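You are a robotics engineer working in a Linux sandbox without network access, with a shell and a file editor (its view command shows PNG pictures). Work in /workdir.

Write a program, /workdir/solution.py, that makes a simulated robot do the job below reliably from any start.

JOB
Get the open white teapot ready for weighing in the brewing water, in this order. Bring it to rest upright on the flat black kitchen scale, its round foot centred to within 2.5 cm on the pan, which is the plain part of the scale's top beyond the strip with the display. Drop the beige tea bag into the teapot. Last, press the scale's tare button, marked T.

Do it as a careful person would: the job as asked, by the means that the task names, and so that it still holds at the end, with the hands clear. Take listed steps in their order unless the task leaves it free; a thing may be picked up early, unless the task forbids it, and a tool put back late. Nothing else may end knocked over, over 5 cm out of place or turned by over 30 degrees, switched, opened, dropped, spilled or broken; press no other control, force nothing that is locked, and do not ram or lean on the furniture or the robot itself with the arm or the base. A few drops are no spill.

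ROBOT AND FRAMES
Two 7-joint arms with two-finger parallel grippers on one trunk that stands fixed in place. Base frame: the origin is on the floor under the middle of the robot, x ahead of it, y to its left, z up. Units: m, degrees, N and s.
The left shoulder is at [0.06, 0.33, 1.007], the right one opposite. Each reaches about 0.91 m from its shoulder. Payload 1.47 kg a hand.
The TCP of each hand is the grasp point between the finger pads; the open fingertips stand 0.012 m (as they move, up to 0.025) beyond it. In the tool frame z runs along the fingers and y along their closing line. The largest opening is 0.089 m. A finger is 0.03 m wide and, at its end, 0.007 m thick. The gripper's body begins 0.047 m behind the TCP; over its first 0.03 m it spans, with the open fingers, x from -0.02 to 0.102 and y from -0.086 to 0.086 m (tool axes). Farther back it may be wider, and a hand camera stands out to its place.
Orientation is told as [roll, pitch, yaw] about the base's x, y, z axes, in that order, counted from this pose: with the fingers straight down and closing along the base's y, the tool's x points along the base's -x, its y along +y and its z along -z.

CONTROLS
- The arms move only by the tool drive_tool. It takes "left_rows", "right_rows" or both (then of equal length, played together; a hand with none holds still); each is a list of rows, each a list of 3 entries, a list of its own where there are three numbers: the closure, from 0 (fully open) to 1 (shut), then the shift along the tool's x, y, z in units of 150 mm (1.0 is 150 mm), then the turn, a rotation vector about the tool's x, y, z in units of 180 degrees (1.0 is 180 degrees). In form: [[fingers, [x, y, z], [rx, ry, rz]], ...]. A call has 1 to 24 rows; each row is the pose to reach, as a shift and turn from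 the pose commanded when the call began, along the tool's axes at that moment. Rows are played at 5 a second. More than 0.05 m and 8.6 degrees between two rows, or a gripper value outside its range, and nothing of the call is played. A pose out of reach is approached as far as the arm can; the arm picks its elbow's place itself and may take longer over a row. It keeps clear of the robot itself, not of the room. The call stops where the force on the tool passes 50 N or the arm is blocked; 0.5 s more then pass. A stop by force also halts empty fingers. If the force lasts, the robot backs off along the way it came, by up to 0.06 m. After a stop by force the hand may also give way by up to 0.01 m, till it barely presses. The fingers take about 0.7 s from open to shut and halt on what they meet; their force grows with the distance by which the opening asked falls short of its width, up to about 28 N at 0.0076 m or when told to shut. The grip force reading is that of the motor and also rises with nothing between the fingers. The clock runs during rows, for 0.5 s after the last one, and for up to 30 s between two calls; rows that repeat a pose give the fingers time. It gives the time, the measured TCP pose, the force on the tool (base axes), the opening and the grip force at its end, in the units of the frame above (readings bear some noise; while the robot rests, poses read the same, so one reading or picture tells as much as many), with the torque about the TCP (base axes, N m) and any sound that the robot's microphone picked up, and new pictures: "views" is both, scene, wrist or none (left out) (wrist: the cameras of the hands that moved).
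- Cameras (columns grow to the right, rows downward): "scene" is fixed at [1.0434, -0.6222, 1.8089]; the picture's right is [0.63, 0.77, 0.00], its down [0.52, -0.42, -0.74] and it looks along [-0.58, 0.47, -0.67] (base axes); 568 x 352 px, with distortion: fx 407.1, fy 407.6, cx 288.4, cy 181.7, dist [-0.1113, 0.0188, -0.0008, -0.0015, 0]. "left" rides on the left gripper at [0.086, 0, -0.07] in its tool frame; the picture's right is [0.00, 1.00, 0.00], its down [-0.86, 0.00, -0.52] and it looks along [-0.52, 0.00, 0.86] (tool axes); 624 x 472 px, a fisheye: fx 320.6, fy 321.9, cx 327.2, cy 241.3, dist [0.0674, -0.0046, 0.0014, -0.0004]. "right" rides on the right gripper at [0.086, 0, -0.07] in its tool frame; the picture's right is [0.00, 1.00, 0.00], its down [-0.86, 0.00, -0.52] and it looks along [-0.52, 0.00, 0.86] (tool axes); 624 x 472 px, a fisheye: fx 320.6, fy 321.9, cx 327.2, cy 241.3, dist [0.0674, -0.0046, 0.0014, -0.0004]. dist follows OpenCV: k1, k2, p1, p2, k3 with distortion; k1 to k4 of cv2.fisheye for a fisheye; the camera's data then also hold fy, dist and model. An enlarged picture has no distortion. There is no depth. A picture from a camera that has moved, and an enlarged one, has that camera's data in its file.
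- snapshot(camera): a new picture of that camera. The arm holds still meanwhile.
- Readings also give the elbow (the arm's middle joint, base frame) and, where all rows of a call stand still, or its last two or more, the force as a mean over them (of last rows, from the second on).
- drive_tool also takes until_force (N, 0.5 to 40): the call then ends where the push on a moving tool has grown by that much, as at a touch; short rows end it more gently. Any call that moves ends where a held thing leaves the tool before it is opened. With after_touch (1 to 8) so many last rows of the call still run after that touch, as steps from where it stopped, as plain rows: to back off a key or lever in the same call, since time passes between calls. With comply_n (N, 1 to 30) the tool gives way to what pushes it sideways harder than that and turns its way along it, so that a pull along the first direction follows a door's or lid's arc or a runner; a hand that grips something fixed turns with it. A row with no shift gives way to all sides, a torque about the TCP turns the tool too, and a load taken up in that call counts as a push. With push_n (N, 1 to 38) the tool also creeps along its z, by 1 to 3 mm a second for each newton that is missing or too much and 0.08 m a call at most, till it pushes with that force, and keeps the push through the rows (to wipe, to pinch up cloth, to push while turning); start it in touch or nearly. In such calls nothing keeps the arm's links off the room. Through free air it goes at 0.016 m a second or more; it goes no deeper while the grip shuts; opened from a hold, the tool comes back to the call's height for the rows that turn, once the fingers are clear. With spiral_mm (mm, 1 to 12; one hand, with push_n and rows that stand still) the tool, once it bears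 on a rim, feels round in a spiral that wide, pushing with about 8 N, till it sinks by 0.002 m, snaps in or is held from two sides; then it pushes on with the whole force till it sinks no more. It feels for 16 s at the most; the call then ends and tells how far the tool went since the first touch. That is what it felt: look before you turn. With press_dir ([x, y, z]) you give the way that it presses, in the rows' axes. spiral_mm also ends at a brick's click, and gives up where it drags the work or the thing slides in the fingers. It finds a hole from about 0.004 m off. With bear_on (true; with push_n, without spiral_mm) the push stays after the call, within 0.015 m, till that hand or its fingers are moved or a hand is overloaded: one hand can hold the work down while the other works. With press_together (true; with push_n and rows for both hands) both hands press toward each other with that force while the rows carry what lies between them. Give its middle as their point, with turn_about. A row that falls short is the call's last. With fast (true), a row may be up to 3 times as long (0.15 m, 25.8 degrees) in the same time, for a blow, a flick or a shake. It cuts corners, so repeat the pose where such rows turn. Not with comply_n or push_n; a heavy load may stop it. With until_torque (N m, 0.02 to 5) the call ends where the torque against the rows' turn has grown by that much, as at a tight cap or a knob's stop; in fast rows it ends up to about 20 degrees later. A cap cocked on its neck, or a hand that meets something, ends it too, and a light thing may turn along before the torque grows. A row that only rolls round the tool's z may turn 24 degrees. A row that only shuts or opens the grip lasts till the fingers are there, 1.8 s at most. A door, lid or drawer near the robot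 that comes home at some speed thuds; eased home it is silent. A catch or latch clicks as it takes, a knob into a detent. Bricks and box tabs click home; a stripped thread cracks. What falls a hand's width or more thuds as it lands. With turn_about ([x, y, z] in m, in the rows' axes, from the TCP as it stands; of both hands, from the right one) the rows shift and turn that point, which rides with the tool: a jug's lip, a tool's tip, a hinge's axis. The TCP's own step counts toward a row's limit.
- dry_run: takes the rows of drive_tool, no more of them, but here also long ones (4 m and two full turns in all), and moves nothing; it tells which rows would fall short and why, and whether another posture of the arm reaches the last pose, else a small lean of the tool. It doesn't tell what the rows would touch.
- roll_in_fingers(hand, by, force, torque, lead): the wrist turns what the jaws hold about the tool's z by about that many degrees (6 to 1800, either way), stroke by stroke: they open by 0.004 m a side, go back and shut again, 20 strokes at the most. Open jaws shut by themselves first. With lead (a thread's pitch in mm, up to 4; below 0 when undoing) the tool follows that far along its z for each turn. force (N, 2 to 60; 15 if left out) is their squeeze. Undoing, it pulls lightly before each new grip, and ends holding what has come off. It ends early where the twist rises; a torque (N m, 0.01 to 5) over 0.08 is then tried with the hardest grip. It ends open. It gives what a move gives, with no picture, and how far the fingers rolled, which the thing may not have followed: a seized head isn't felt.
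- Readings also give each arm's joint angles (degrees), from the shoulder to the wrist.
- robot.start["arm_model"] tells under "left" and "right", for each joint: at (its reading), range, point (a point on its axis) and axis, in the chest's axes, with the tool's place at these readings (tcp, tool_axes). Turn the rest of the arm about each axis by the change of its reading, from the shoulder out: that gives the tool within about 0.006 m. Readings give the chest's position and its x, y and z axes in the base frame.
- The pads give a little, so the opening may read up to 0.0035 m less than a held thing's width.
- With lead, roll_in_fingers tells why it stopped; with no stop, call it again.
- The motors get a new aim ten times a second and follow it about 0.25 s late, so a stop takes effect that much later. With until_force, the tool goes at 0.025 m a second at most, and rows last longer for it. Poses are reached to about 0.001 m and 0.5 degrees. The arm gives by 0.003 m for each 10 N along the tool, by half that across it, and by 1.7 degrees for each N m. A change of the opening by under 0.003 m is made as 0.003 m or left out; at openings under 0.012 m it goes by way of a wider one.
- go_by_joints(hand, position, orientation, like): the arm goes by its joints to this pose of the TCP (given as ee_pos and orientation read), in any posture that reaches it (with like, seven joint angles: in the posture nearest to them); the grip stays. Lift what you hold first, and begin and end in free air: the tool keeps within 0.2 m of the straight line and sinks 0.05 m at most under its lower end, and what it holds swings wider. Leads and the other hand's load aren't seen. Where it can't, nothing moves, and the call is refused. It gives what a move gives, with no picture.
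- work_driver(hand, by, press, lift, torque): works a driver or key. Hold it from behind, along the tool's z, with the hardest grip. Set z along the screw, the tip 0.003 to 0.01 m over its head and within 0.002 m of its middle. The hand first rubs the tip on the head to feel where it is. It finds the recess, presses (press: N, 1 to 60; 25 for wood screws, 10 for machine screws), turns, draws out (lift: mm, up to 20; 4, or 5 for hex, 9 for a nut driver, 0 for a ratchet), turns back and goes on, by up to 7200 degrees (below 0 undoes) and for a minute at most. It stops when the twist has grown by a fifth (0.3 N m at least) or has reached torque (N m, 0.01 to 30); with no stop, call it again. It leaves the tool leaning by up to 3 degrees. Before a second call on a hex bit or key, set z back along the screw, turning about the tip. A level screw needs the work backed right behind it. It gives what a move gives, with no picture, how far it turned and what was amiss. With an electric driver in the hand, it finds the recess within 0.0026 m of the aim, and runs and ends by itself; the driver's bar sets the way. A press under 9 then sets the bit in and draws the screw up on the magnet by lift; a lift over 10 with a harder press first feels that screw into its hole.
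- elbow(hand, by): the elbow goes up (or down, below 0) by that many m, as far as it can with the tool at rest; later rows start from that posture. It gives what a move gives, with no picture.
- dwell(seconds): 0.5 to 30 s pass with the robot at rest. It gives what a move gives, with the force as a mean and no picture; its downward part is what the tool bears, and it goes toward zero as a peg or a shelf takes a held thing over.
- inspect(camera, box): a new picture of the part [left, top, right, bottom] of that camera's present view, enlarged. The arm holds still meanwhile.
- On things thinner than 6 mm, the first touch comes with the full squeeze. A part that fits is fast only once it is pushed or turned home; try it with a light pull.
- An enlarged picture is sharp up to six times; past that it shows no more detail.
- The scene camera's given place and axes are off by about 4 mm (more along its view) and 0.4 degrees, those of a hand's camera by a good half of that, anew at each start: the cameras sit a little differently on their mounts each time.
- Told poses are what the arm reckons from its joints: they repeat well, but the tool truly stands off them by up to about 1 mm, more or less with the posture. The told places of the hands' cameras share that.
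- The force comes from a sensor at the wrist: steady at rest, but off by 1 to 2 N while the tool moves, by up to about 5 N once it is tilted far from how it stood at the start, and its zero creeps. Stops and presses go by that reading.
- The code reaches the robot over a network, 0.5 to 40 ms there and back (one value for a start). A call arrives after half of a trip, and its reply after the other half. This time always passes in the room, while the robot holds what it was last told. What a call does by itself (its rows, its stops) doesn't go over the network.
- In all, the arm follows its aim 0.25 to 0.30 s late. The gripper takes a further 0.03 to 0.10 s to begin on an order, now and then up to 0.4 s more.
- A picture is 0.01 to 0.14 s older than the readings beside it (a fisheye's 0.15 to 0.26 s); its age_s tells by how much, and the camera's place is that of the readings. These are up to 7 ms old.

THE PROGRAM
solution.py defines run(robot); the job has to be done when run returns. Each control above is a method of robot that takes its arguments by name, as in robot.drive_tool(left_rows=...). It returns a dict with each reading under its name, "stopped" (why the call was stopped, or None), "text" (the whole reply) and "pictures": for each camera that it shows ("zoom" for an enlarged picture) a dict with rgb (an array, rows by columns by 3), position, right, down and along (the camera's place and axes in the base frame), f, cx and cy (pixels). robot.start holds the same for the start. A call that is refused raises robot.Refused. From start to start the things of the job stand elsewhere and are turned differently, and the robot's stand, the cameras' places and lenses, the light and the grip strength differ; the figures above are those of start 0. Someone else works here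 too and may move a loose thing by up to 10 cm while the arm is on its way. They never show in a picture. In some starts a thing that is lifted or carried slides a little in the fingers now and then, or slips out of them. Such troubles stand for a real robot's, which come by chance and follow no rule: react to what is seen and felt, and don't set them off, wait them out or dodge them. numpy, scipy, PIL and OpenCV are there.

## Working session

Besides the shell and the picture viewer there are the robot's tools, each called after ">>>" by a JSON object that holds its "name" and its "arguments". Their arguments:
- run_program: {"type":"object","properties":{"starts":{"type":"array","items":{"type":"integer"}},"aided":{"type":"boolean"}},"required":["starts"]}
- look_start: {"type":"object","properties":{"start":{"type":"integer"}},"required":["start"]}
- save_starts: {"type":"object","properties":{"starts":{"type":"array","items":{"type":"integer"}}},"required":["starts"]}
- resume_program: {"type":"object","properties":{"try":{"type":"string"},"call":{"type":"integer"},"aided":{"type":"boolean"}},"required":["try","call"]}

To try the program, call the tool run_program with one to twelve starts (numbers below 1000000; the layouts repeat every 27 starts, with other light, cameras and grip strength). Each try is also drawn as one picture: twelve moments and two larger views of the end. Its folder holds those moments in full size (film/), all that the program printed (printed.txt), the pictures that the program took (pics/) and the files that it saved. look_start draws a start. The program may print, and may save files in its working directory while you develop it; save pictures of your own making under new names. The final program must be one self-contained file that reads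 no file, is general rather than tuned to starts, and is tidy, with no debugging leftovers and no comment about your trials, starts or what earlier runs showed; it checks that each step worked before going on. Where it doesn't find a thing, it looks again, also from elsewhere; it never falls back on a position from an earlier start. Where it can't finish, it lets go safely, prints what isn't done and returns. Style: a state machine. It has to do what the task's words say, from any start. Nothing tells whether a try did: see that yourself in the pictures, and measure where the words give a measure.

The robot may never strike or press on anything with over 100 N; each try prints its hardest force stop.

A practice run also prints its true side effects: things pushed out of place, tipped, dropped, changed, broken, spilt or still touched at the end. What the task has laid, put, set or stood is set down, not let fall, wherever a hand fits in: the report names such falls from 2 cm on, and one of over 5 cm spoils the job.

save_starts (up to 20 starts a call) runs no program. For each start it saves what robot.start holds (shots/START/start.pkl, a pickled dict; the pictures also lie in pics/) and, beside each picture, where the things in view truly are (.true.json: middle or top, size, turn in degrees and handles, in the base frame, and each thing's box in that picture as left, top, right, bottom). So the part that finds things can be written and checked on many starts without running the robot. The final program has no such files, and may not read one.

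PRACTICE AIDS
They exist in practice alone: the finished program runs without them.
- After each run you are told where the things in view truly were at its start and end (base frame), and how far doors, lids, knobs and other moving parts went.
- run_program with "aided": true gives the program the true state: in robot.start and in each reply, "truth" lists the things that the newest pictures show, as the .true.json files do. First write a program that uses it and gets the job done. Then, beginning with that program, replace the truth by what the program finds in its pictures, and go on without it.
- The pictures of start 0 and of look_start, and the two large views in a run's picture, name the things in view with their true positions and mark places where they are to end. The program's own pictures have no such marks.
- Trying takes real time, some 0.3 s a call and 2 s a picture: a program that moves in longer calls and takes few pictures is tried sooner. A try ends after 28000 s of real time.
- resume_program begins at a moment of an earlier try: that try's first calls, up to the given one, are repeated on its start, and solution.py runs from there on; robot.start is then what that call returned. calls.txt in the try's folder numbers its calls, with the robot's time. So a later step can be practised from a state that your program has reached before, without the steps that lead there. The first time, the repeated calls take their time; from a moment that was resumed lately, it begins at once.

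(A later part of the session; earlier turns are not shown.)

>>> {"name": "run_program", "arguments": {"starts": [0,1,2,3,4,5,7,12,13,8]}}

```text
start 0: the program ran to its end; ended at 179 s after 111 calls; force stops 0; side effects: none; picture: runs/020_start0/film.png
truly, at the start (base frame, m): teapot middle [0.719, -0.074, 0.969], turned -180.0 degrees; kitchen scale pan top [0.778, 0.13, 0.928], turned -92.0 degrees; tea bag middle [0.7, 0.32, 0.915]; kitchen scale tare button middle [0.672, 0.078, 0.929], slid to -0.0 (shut 0.0, open 0.002)
truly, at the end (base frame, m): teapot middle [0.765, 0.001, 0.978], turned -175.0 degrees; kitchen scale pan top [0.778, 0.13, 0.928], turned -92.0 degrees; tea bag middle [0.7, 0.32, 0.915]; kitchen scale tare button middle [0.672, 0.078, 0.929], slid to -0.0 (shut 0.0, open 0.002); large cup button middle [0.788, 0.344, 1.09], slid to -0.0 (shut 0.0, open 0.002); small cup button middle [0.788, 0.37, 1.09], slid to -0.0 (shut 0.0, open 0.002); power button middle [0.788, 0.452, 1.09], slid to -0.0 (shut 0.0, open 0.002); coffee machine lid middle [0.842, 0.4, 1.145], turned to -0.0 degrees (shut 0.0, open 100.0); kitchen scale middle [0.76, 0.13, 0.919], turned -92.0 degrees; dishwasher program dial middle [0.641, 0.194, 0.777], turned to 0.0 degrees (shut 0.0, open 240.0)
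truly, parts that move: kitchen scale tare button slides from 0 (shut) to 2 (open) mm: -0 at the start, -0 to -0 on the way, -0 at the end; large cup button slides from 0 (shut) to 2 (open) mm: -0 at the start, -0 to -0 on the way, -0 at the end; small cup button slides from 0 (shut) to 2 (open) mm: -0 at the start, -0 to -0 on the way, -0 at the end; coffee machine lid turns from 0 (shut) to 100 (open) degrees: -0 at the start, -0 to -0 on the way, -0 at the end; dishwasher program dial turns from 0 (shut) to 240 (open) degrees: 0 at the start, 0 to 0 on the way, 0 at the end; power button slides from 0 (shut) to 2 (open) mm: -0 at the start, -0 to -0 on the way, -0 at the end
survey reach_for_pot grip_pot carry_pot recover survey reach_for_pot recover survey reach_for_pot recover survey reach_for_pot recover survey reach_for_pot recover survey reach_for_pot recover survey reach_for_pot
fault ('potout', 0.03)
Trouble in carry_pot: injected: it left the tool
Trouble in reach_for_pot: the left arm stopped short: out of reach
Trouble in reach_for_pot: the left arm stopped short: out of reach
Trouble in reach_for_pot: the left arm stopped short: out of reach
Trouble in reach_for_pot: the left arm stopped short: out of reach
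Trouble in reach_for_pot: the left arm stopped short: out of reach
Trouble in reach_for_pot: the left arm stopped short: out of reach
Giving up: too many tries at recover.
Not done: teapot centred on the scale; tea bag in the teapot; tare pressed

start 1: the program ran to its end; ended at 169 s after 121 calls; force stops 0; side effects: none; picture: runs/020_start1/film.png
truly, at the start (base frame, m): teapot middle [0.622, -0.117, 0.969], turned -180.0 degrees; kitchen scale pan top [0.678, 0.129, 0.928], turned -92.0 degrees; tea bag middle [0.6, 0.32, 0.915]; kitchen scale tare button middle [0.572, 0.078, 0.929], slid to -0.0 (shut 0.0, open 0.002)
truly, at the end (base frame, m): teapot middle [0.686, 0.13, 0.987], turned -178.0 degrees; kitchen scale pan top [0.678, 0.129, 0.928], turned -92.0 degrees; tea bag middle [0.677, 0.129, 0.941]; teapot top [0.682, 0.129, 0.936], turned -178.0 degrees; kitchen scale tare button middle [0.572, 0.078, 0.929], slid to -0.0 (shut 0.0, open 0.002); large cup button middle [0.688, 0.344, 1.09], slid to -0.0 (shut 0.0, open 0.002); small cup button middle [0.688, 0.37, 1.09], slid to -0.0 (shut 0.0, open 0.002); coffee machine lid middle [0.742, 0.4, 1.145], turned to -0.0 degrees (shut 0.0, open 100.0); power button middle [0.688, 0.452, 1.09], slid to -0.0 (shut 0.0, open 0.002); kitchen scale middle [0.66, 0.13, 0.919], turned -92.0 degrees; drip tray middle [0.754, 0.4, 0.936], turned -90.0 degrees; pod coffee machine middle [0.862, 0.4, 1.029], turned -90.0 degrees
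truly, parts that move: kitchen scale tare button slides from 0 (shut) to 2 (open) mm: -0 at the start, -0 to 1 on the way, -0 at the end; large cup button slides from 0 (shut) to 2 (open) mm: -0 at the start, -0 to -0 on the way, -0 at the end; small cup button slides from 0 (shut) to 2 (open) mm: -0 at the start, -0 to -0 on the way, -0 at the end; coffee machine lid turns from 0 (shut) to 100 (open) degrees: -0 at the start, -0 to -0 on the way, -0 at the end; power button slides from 0 (shut) to 2 (open) mm: -0 at the start, -0 to -0 on the way, -0 at the end; dishwasher program dial turns from 0 (shut) to 240 (open) degrees: 0 at the start, 0 to 0 on the way, 0 at the end; microwave power dial turns from 0 (shut) to 180 (open) degrees: 180 at the start, 180 to 180 on the way, 180 at the end; microwave timer dial turns from 0 (shut) to 300 (open) degrees: 0 at the start, 0 to 0 on the way, 0 at the end
survey reach_for_pot grip_pot carry_pot recover survey reach_for_pot grip_pot carry_pot check_pot seek_bag reach_for_bag grip_bag drop_bag check_pot press_tare
fault ('potout', 0.012)
Trouble in carry_pot: injected: it left the tool
heard 113 click
Done: teapot centred on the scale; tea bag in the teapot; tare pressed

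start 2: the program ran to its end; ended at 169 s after 121 calls; force stops 0; side effects: none; picture: runs/020_start2/film.png
truly, at the start (base frame, m): teapot middle [0.667, -0.07, 0.969], turned -180.0 degrees; kitchen scale pan top [0.728, 0.179, 0.928], turned -92.0 degrees; tea bag middle [0.65, 0.37, 0.915]; kitchen scale tare button middle [0.622, 0.128, 0.929], slid to -0.0 (shut 0.0, open 0.002)
truly, at the end (base frame, m): teapot middle [0.735, 0.179, 0.987], turned -180.0 degrees; kitchen scale pan top [0.728, 0.179, 0.928], turned -92.0 degrees; tea bag middle [0.723, 0.189, 0.941]; teapot top [0.731, 0.179, 0.936], turned -180.0 degrees; kitchen scale tare button middle [0.622, 0.128, 0.929], slid to -0.0 (shut 0.0, open 0.002); large cup button middle [0.738, 0.394, 1.09], slid to -0.0 (shut 0.0, open 0.002); small cup button middle [0.738, 0.42, 1.09], slid to -0.0 (shut 0.0, open 0.002); kitchen scale middle [0.71, 0.18, 0.919], turned -92.0 degrees; coffee machine lid middle [0.792, 0.45, 1.145], turned to -0.0 degrees (shut 0.0, open 100.0); power button middle [0.738, 0.502, 1.09], slid to -0.0 (shut 0.0, open 0.002); dishwasher program dial middle [0.591, 0.244, 0.777], turned to 0.0 degrees (shut 0.0, open 240.0)
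truly, parts that move: kitchen scale tare button slides from 0 (shut) to 2 (open) mm: -0 at the start, -0 to 0.8 on the way, -0 at the end; large cup button slides from 0 (shut) to 2 (open) mm: -0 at the start, -0 to -0 on the way, -0 at the end; small cup button slides from 0 (shut) to 2 (open) mm: -0 at the start, -0 to -0 on the way, -0 at the end; coffee machine lid turns from 0 (shut) to 100 (open) degrees: -0 at the start, -0 to -0 on the way, -0 at the end; power button slides from 0 (shut) to 2 (open) mm: -0 at the start, -0 to -0 on the way, -0 at the end; dishwasher program dial turns from 0 (shut) to 240 (open) degrees: 0 at the start, 0 to 0 on the way, 0 at the end; microwave power dial turns from 0 (shut) to 180 (open) degrees: 180 at the start, 180 to 180 on the way, 180 at the end; microwave timer dial turns from 0 (shut) to 300 (open) degrees: 0 at the start, 0 to 0 on the way, 0 at the end
survey reach_for_pot grip_pot carry_pot recover survey reach_for_pot grip_pot carry_pot check_pot seek_bag reach_for_bag grip_bag drop_bag check_pot press_tare
fault ('potout', -0.02)
Trouble in carry_pot: injected: it left the tool
heard 113 click
Done: teapot centred on the scale; tea bag in the teapot; tare pressed

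start 3: the program ran to its end; ended at 205 s after 146 calls; force stops 0; side effects: none; picture: runs/020_start3/film.png
truly, at the start (base frame, m): teapot middle [0.72, -0.161, 0.969], turned -180.0 degrees; kitchen scale pan top [0.778, 0.13, 0.928], turned -92.0 degrees; tea bag middle [0.7, 0.32, 0.915]; kitchen scale tare button middle [0.672, 0.078, 0.929], slid to -0.0 (shut 0.0, open 0.002)
truly, at the end (base frame, m): teapot middle [0.783, 0.128, 0.987], turned 150.0 degrees; kitchen scale pan top [0.778, 0.13, 0.928], turned -92.0 degrees; tea bag middle [0.775, 0.128, 0.941]; teapot top [0.78, 0.13, 0.936], turned 150.0 degrees; kitchen scale tare button middle [0.672, 0.078, 0.929], slid to -0.0 (shut 0.0, open 0.002); large cup button middle [0.788, 0.344, 1.09], slid to -0.0 (shut 0.0, open 0.002); small cup button middle [0.788, 0.37, 1.09], slid to -0.0 (shut 0.0, open 0.002); power button middle [0.788, 0.452, 1.09], slid to -0.0 (shut 0.0, open 0.002); coffee machine lid middle [0.842, 0.4, 1.145], turned to -0.0 degrees (shut 0.0, open 100.0); kitchen scale middle [0.76, 0.13, 0.919], turned -92.0 degrees; dishwasher program dial middle [0.641, 0.194, 0.777], turned to 0.0 degrees (shut 0.0, open 240.0)
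truly, parts that move: kitchen scale tare button slides from 0 (shut) to 2 (open) mm: -0 at the start, -0 to 1.4 on the way, -0 at the end; large cup button slides from 0 (shut) to 2 (open) mm: -0 at the start, -0 to -0 on the way, -0 at the end; small cup button slides from 0 (shut) to 2 (open) mm: -0 at the start, -0 to -0 on the way, -0 at the end; power button slides from 0 (shut) to 2 (open) mm: -0 at the start, -0 to -0 on the way, -0 at the end; coffee machine lid turns from 0 (shut) to 100 (open) degrees: -0 at the start, -0 to -0 on the way, -0 at the end; dishwasher program dial turns from 0 (shut) to 240 (open) degrees: 0 at the start, 0 to 0 on the way, 0 at the end; microwave power dial turns from 0 (shut) to 180 (open) degrees: 180 at the start, 180 to 180 on the way, 180 at the end; microwave timer dial turns from 0 (shut) to 300 (open) degrees: 0 at the start, 0 to 0 on the way, 0 at the end
survey reach_for_pot grip_pot carry_pot reach_for_pot grip_pot carry_pot recover survey reach_for_pot grip_pot carry_pot check_pot seek_bag reach_for_bag grip_bag drop_bag check_pot press_tare
fault ('potslide', 0.0, 0.014)
!! stop 57 stopped in row 5 (left hand): the held thing left the tool; the commanded pose is now the measured one
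Trouble in carry_pot: the left arm stopped short: stopped in row 5 (left hand): the held thing left the tool; the commanded pose is now the measured one
heard 138 click
Done: teapot centred on the scale; tea bag in the teapot; tare pressed

start 4: the program ran to its end; ended at 214 s after 161 calls; force stops 0; side effects: none; picture: runs/020_start4/film.png
truly, at the start (base frame, m): teapot middle [0.668, -0.191, 0.969], turned -180.0 degrees; kitchen scale pan top [0.728, 0.129, 0.928], turned -92.0 degrees; tea bag middle [0.65, 0.32, 0.915]; kitchen scale tare button middle [0.622, 0.078, 0.929], slid to -0.0 (shut 0.0, open 0.002); large cup button middle [0.738, 0.344, 1.09], slid to -0.0 (shut 0.0, open 0.002)
truly, at the end (base frame, m): teapot middle [0.734, 0.128, 0.987], turned 179.0 degrees; kitchen scale pan top [0.728, 0.129, 0.928], turned -92.0 degrees; tea bag middle [0.721, 0.131, 0.941]; teapot top [0.731, 0.128, 0.936], turned 179.0 degrees; kitchen scale tare button middle [0.622, 0.078, 0.929], slid to -0.0 (shut 0.0, open 0.002); large cup button middle [0.738, 0.344, 1.09], slid to -0.0 (shut 0.0, open 0.002); small cup button middle [0.738, 0.37, 1.09], slid to -0.0 (shut 0.0, open 0.002); power button middle [0.738, 0.452, 1.09], slid to -0.0 (shut 0.0, open 0.002); coffee machine lid middle [0.792, 0.4, 1.145], turned to -0.0 degrees (shut 0.0, open 100.0); kitchen scale middle [0.71, 0.13, 0.919], turned -92.0 degrees; drip tray middle [0.804, 0.4, 0.936], turned -90.0 degrees; dishwasher program dial middle [0.591, 0.194, 0.777], turned to 0.0 degrees (shut 0.0, open 240.0)
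truly, parts that move: kitchen scale tare button slides from 0 (shut) to 2 (open) mm: -0 at the start, -0 to 0.7 on the way, -0 at the end; large cup button slides from 0 (shut) to 2 (open) mm: -0 at the start, -0 to -0 on the way, -0 at the end; small cup button slides from 0 (shut) to 2 (open) mm: -0 at the start, -0 to -0 on the way, -0 at the end; power button slides from 0 (shut) to 2 (open) mm: -0 at the start, -0 to -0 on the way, -0 at the end; coffee machine lid turns from 0 (shut) to 100 (open) degrees: -0 at the start, -0 to -0 on the way, -0 at the end; dishwasher program dial turns from 0 (shut) to 240 (open) degrees: 0 at the start, 0 to 0 on the way, 0 at the end; microwave power dial turns from 0 (shut) to 180 (open) degrees: 180 at the start, 180 to 180 on the way, 180 at the end; microwave timer dial turns from 0 (shut) to 300 (open) degrees: 0 at the start, 0 to 0 on the way, 0 at the end
survey reach_for_pot grip_pot carry_pot reach_for_pot grip_pot carry_pot recover survey check_pot reach_for_pot grip_pot carry_pot check_pot seek_bag reach_for_bag grip_bag drop_bag check_pot press_tare
fault ('potslide', -0.03, 0.014)
Trouble in carry_pot: the teapot doesn't hang in the fingers
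heard 153 click
Done: teapot centred on the scale; tea bag in the teapot; tare pressed

start 5: the program ran to its end; ended at 180 s after 131 calls; force stops 0; side effects: none; picture: runs/020_start5/film.png
truly, at the start (base frame, m): teapot middle [0.674, -0.016, 0.969], turned -180.0 degrees; kitchen scale pan top [0.728, 0.18, 0.928], turned -92.0 degrees; tea bag middle [0.65, 0.37, 0.915]; kitchen scale tare button middle [0.622, 0.128, 0.929], slid to -0.0 (shut 0.0, open 0.002)
truly, at the end (base frame, m): teapot middle [0.733, 0.18, 0.987], turned 178.0 degrees; kitchen scale pan top [0.728, 0.18, 0.928], turned -92.0 degrees; tea bag middle [0.725, 0.179, 0.941]; teapot top [0.73, 0.18, 0.936], turned 178.0 degrees; kitchen scale tare button middle [0.622, 0.128, 0.929], slid to -0.0 (shut 0.0, open 0.002); large cup button middle [0.738, 0.394, 1.09], slid to -0.0 (shut 0.0, open 0.002); small cup button middle [0.738, 0.42, 1.09], slid to -0.0 (shut 0.0, open 0.002); kitchen scale middle [0.71, 0.18, 0.919], turned -92.0 degrees; coffee machine lid middle [0.792, 0.45, 1.145], turned to -0.0 degrees (shut 0.0, open 100.0); power button middle [0.738, 0.502, 1.09], slid to -0.0 (shut 0.0, open 0.002); dishwasher program dial middle [0.591, 0.244, 0.777], turned to 0.0 degrees (shut 0.0, open 240.0)
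truly, parts that move: kitchen scale tare button slides from 0 (shut) to 2 (open) mm: -0 at the start, -0 to 1.6 on the way, -0 at the end; large cup button slides from 0 (shut) to 2 (open) mm: -0 at the start, -0 to -0 on the way, -0 at the end; small cup button slides from 0 (shut) to 2 (open) mm: -0 at the start, -0 to -0 on the way, -0 at the end; coffee machine lid turns from 0 (shut) to 100 (open) degrees: -0 at the start, -0 to -0 on the way, -0 at the end; power button slides from 0 (shut) to 2 (open) mm: -0 at the start, -0 to -0 on the way, -0 at the end; dishwasher program dial turns from 0 (shut) to 240 (open) degrees: 0 at the start, 0 to 0 on the way, 0 at the end; microwave power dial turns from 0 (shut) to 180 (open) degrees: 180 at the start, 180 to 180 on the way, 180 at the end; microwave timer dial turns from 0 (shut) to 300 (open) degrees: 0 at the start, 0 to 0 on the way, 0 at the end
survey reach_for_pot grip_pot carry_pot recover survey reach_for_pot grip_pot carry_pot check_pot seek_bag reach_for_bag grip_bag drop_bag check_pot press_tare
fault ('pottrouble', 0.0)
Trouble in carry_pot: injected
heard 123 click
Done: teapot centred on the scale; tea bag in the teapot; tare pressed

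start 7: the program ran to its end; ended at 210 s after 153 calls; force stops 0; side effects: none; picture: runs/020_start7/film.png
truly, at the start (base frame, m): teapot middle [0.669, -0.175, 0.969], turned -180.0 degrees; kitchen scale pan top [0.728, 0.179, 0.928], turned -92.0 degrees; tea bag middle [0.65, 0.37, 0.915]; kitchen scale tare button middle [0.622, 0.128, 0.929], slid to -0.0 (shut 0.0, open 0.002)
truly, at the end (base frame, m): teapot middle [0.732, 0.181, 0.987], turned 177.0 degrees; kitchen scale pan top [0.728, 0.179, 0.928], turned -92.0 degrees; tea bag middle [0.717, 0.187, 0.941]; teapot top [0.728, 0.181, 0.936], turned 177.0 degrees; kitchen scale tare button middle [0.622, 0.128, 0.929], slid to -0.0 (shut 0.0, open 0.002); large cup button middle [0.738, 0.394, 1.09], slid to -0.0 (shut 0.0, open 0.002); small cup button middle [0.738, 0.42, 1.09], slid to -0.0 (shut 0.0, open 0.002); kitchen scale middle [0.71, 0.18, 0.919], turned -92.0 degrees; coffee machine lid middle [0.792, 0.45, 1.145], turned to -0.0 degrees (shut 0.0, open 100.0); power button middle [0.738, 0.502, 1.09], slid to -0.0 (shut 0.0, open 0.002); dishwasher program dial middle [0.591, 0.244, 0.777], turned to 0.0 degrees (shut 0.0, open 240.0)
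truly, parts that move: kitchen scale tare button slides from 0 (shut) to 2 (open) mm: -0 at the start, -0 to 1.5 on the way, -0 at the end; large cup button slides from 0 (shut) to 2 (open) mm: -0 at the start, -0 to -0 on the way, -0 at the end; small cup button slides from 0 (shut) to 2 (open) mm: -0 at the start, -0 to -0 on the way, -0 at the end; coffee machine lid turns from 0 (shut) to 100 (open) degrees: -0 at the start, -0 to -0 on the way, -0 at the end; power button slides from 0 (shut) to 2 (open) mm: -0 at the start, -0 to -0 on the way, -0 at the end; dishwasher program dial turns from 0 (shut) to 240 (open) degrees: 0 at the start, 0 to 0 on the way, 0 at the end; microwave power dial turns from 0 (shut) to 180 (open) degrees: 180 at the start, 180 to 180 on the way, 180 at the end; microwave timer dial turns from 0 (shut) to 300 (open) degrees: 0 at the start, 0 to 0 on the way, 0 at the end
survey reach_for_pot grip_pot carry_pot reach_for_pot grip_pot carry_pot recover survey reach_for_pot grip_pot carry_pot check_pot seek_bag reach_for_bag grip_bag drop_bag check_pot press_tare
fault ('potout', -0.05)
Trouble in carry_pot: injected: it left the tool
heard 145 click
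Done: teapot centred on the scale; tea bag in the teapot; tare pressed

start 12: the program ran to its end; ended at 203 s after 145 calls; force stops 0; side effects: none; picture: runs/020_start12/film.png
truly, at the start (base frame, m): teapot middle [0.668, -0.119, 0.969], turned -180.0 degrees; kitchen scale pan top [0.728, 0.18, 0.928], turned -92.0 degrees; tea bag middle [0.65, 0.37, 0.915]; kitchen scale tare button middle [0.622, 0.128, 0.929], slid to -0.0 (shut 0.0, open 0.002)
truly, at the end (base frame, m): teapot middle [0.733, 0.178, 0.987], turned -179.0 degrees; kitchen scale pan top [0.728, 0.18, 0.928], turned -92.0 degrees; tea bag middle [0.719, 0.17, 0.941]; teapot top [0.73, 0.178, 0.936], turned -179.0 degrees; kitchen scale tare button middle [0.622, 0.128, 0.929], slid to -0.0 (shut 0.0, open 0.002); large cup button middle [0.738, 0.394, 1.09], slid to -0.0 (shut 0.0, open 0.002); small cup button middle [0.738, 0.42, 1.09], slid to -0.0 (shut 0.0, open 0.002); kitchen scale middle [0.71, 0.18, 0.919], turned -92.0 degrees; coffee machine lid middle [0.792, 0.45, 1.145], turned to -0.0 degrees (shut 0.0, open 100.0); power button middle [0.738, 0.502, 1.09], slid to -0.0 (shut 0.0, open 0.002); dishwasher program dial middle [0.591, 0.244, 0.777], turned to 0.0 degrees (shut 0.0, open 240.0)
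truly, parts that move: kitchen scale tare button slides from 0 (shut) to 2 (open) mm: -0 at the start, -0 to 1.5 on the way, -0 at the end; large cup button slides from 0 (shut) to 2 (open) mm: -0 at the start, -0 to -0 on the way, -0 at the end; coffee machine lid turns from 0 (shut) to 100 (open) degrees: -0 at the start, -0 to -0 on the way, -0 at the end; power button slides from 0 (shut) to 2 (open) mm: -0 at the start, -0 to -0 on the way, -0 at the end; dishwasher program dial turns from 0 (shut) to 240 (open) degrees: 0 at the start, 0 to 0 on the way, 0 at the end; small cup button slides from 0 (shut) to 2 (open) mm: -0 at the start, -0 to -0 on the way, -0 at the end; microwave power dial turns from 0 (shut) to 180 (open) degrees: 180 at the start, 180 to 180 on the way, 180 at the end; microwave timer dial turns from 0 (shut) to 300 (open) degrees: 0 at the start, 0 to 0 on the way, 0 at the end
survey reach_for_pot grip_pot carry_pot check_pot seek_bag reach_for_bag grip_bag drop_bag check_pot seek_bag reach_for_bag grip_bag lost_bag check_pot seek_bag reach_for_bag grip_bag drop_bag check_pot press_tare
fault ('bag', 4, 0.8)
The tea bag isn't in the fingers.
heard 137 click
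Done: teapot centred on the scale; tea bag in the teapot; tare pressed

start 13: the program ran to its end; ended at 180 s after 125 calls; force stops 0; side effects: none; picture: runs/020_start13/film.png
truly, at the start (base frame, m): teapot middle [0.667, -0.118, 0.969], turned -180.0 degrees; kitchen scale pan top [0.728, 0.129, 0.928], turned -92.0 degrees; tea bag middle [0.65, 0.32, 0.915]; kitchen scale tare button middle [0.622, 0.078, 0.929], slid to -0.0 (shut 0.0, open 0.002)
truly, at the end (base frame, m): teapot middle [0.733, 0.128, 0.987], turned 177.0 degrees; kitchen scale pan top [0.728, 0.129, 0.928], turned -92.0 degrees; tea bag middle [0.718, 0.132, 0.941]; teapot top [0.73, 0.128, 0.936], turned 177.0 degrees; kitchen scale tare button middle [0.622, 0.078, 0.929], slid to -0.0 (shut 0.0, open 0.002); large cup button middle [0.738, 0.344, 1.09], slid to -0.0 (shut 0.0, open 0.002); small cup button middle [0.738, 0.37, 1.09], slid to -0.0 (shut 0.0, open 0.002); power button middle [0.738, 0.452, 1.09], slid to -0.0 (shut 0.0, open 0.002); coffee machine lid middle [0.792, 0.4, 1.145], turned to -0.0 degrees (shut 0.0, open 100.0); kitchen scale middle [0.71, 0.13, 0.919], turned -92.0 degrees; dishwasher program dial middle [0.591, 0.194, 0.777], turned to 0.0 degrees (shut 0.0, open 240.0); drip tray middle [0.804, 0.4, 0.936], turned -90.0 degrees
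truly, parts that move: kitchen scale tare button slides from 0 (shut) to 2 (open) mm: -0 at the start, -0 to 0.7 on the way, -0 at the end; large cup button slides from 0 (shut) to 2 (open) mm: -0 at the start, -0 to -0 on the way, -0 at the end; small cup button slides from 0 (shut) to 2 (open) mm: -0 at the start, -0 to -0 on the way, -0 at the end; power button slides from 0 (shut) to 2 (open) mm: -0 at the start, -0 to -0 on the way, -0 at the end; coffee machine lid turns from 0 (shut) to 100 (open) degrees: -0 at the start, -0 to -0 on the way, -0 at the end; dishwasher program dial turns from 0 (shut) to 240 (open) degrees: 0 at the start, 0 to 0 on the way, 0 at the end; microwave power dial turns from 0 (shut) to 180 (open) degrees: 180 at the start, 180 to 180 on the way, 180 at the end; microwave timer dial turns from 0 (shut) to 300 (open) degrees: 0 at the start, 0 to 0 on the way, 0 at the end
survey reach_for_pot reach_for_pot grip_pot carry_pot reach_for_pot grip_pot carry_pot check_pot seek_bag reach_for_bag grip_bag drop_bag check_pot press_tare
fault ('bag', 4, 0.88)
heard 117 click
Done: teapot centred on the scale; tea bag in the teapot; tare pressed

start 8: the program ran to its end; ended at 164 s after 122 calls; force stops 0; side effects: none; picture: runs/020_start8/film.png
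truly, at the start (base frame, m): teapot middle [0.673, -0.05, 0.969], turned -180.0 degrees; kitchen scale pan top [0.728, 0.129, 0.928], turned -92.0 degrees; tea bag middle [0.65, 0.32, 0.915]; kitchen scale tare button middle [0.622, 0.078, 0.929], slid to -0.0 (shut 0.0, open 0.002); large cup button middle [0.738, 0.344, 1.09], slid to -0.0 (shut 0.0, open 0.002)
truly, at the end (base frame, m): teapot middle [0.734, 0.133, 0.987], turned 180.0 degrees; kitchen scale pan top [0.728, 0.13, 0.928], turned -92.0 degrees; tea bag middle [0.725, 0.135, 0.941]; teapot top [0.731, 0.133, 0.936], turned 180.0 degrees; kitchen scale tare button middle [0.622, 0.078, 0.929], slid to -0.0 (shut 0.0, open 0.002); large cup button middle [0.738, 0.344, 1.09], slid to -0.0 (shut 0.0, open 0.002); small cup button middle [0.738, 0.37, 1.09], slid to -0.0 (shut 0.0, open 0.002); power button middle [0.738, 0.452, 1.09], slid to -0.0 (shut 0.0, open 0.002); coffee machine lid middle [0.792, 0.4, 1.145], turned to -0.0 degrees (shut 0.0, open 100.0); kitchen scale middle [0.71, 0.13, 0.919], turned -92.0 degrees; drip tray middle [0.804, 0.4, 0.936], turned -90.0 degrees; dishwasher program dial middle [0.591, 0.194, 0.777], turned to 0.0 degrees (shut 0.0, open 240.0)
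truly, parts that move: kitchen scale tare button slides from 0 (shut) to 2 (open) mm: -0 at the start, -0 to 1.6 on the way, -0 at the end; large cup button slides from 0 (shut) to 2 (open) mm: -0 at the start, -0 to -0 on the way, -0 at the end; small cup button slides from 0 (shut) to 2 (open) mm: -0 at the start, -0 to -0 on the way, -0 at the end; power button slides from 0 (shut) to 2 (open) mm: -0 at the start, -0 to -0 on the way, -0 at the end; coffee machine lid turns from 0 (shut) to 100 (open) degrees: -0 at the start, -0 to -0 on the way, -0 at the end; dishwasher program dial turns from 0 (shut) to 240 (open) degrees: 0 at the start, 0 to 0 on the way, 0 at the end; microwave power dial turns from 0 (shut) to 180 (open) degrees: 180 at the start, 180 to 180 on the way, 180 at the end; microwave timer dial turns from 0 (shut) to 300 (open) degrees: 0 at the start, 0 to 0 on the way, 0 at the end
survey reach_for_pot grip_pot carry_pot check_pot seek_bag reach_for_bag grip_bag drop_bag check_pot seek_bag reach_for_bag grip_bag drop_bag check_pot press_tare
fault ('bag', 4, 0.73)
heard 114 click
Done: teapot centred on the scale; tea bag in the teapot; tare pressed
```

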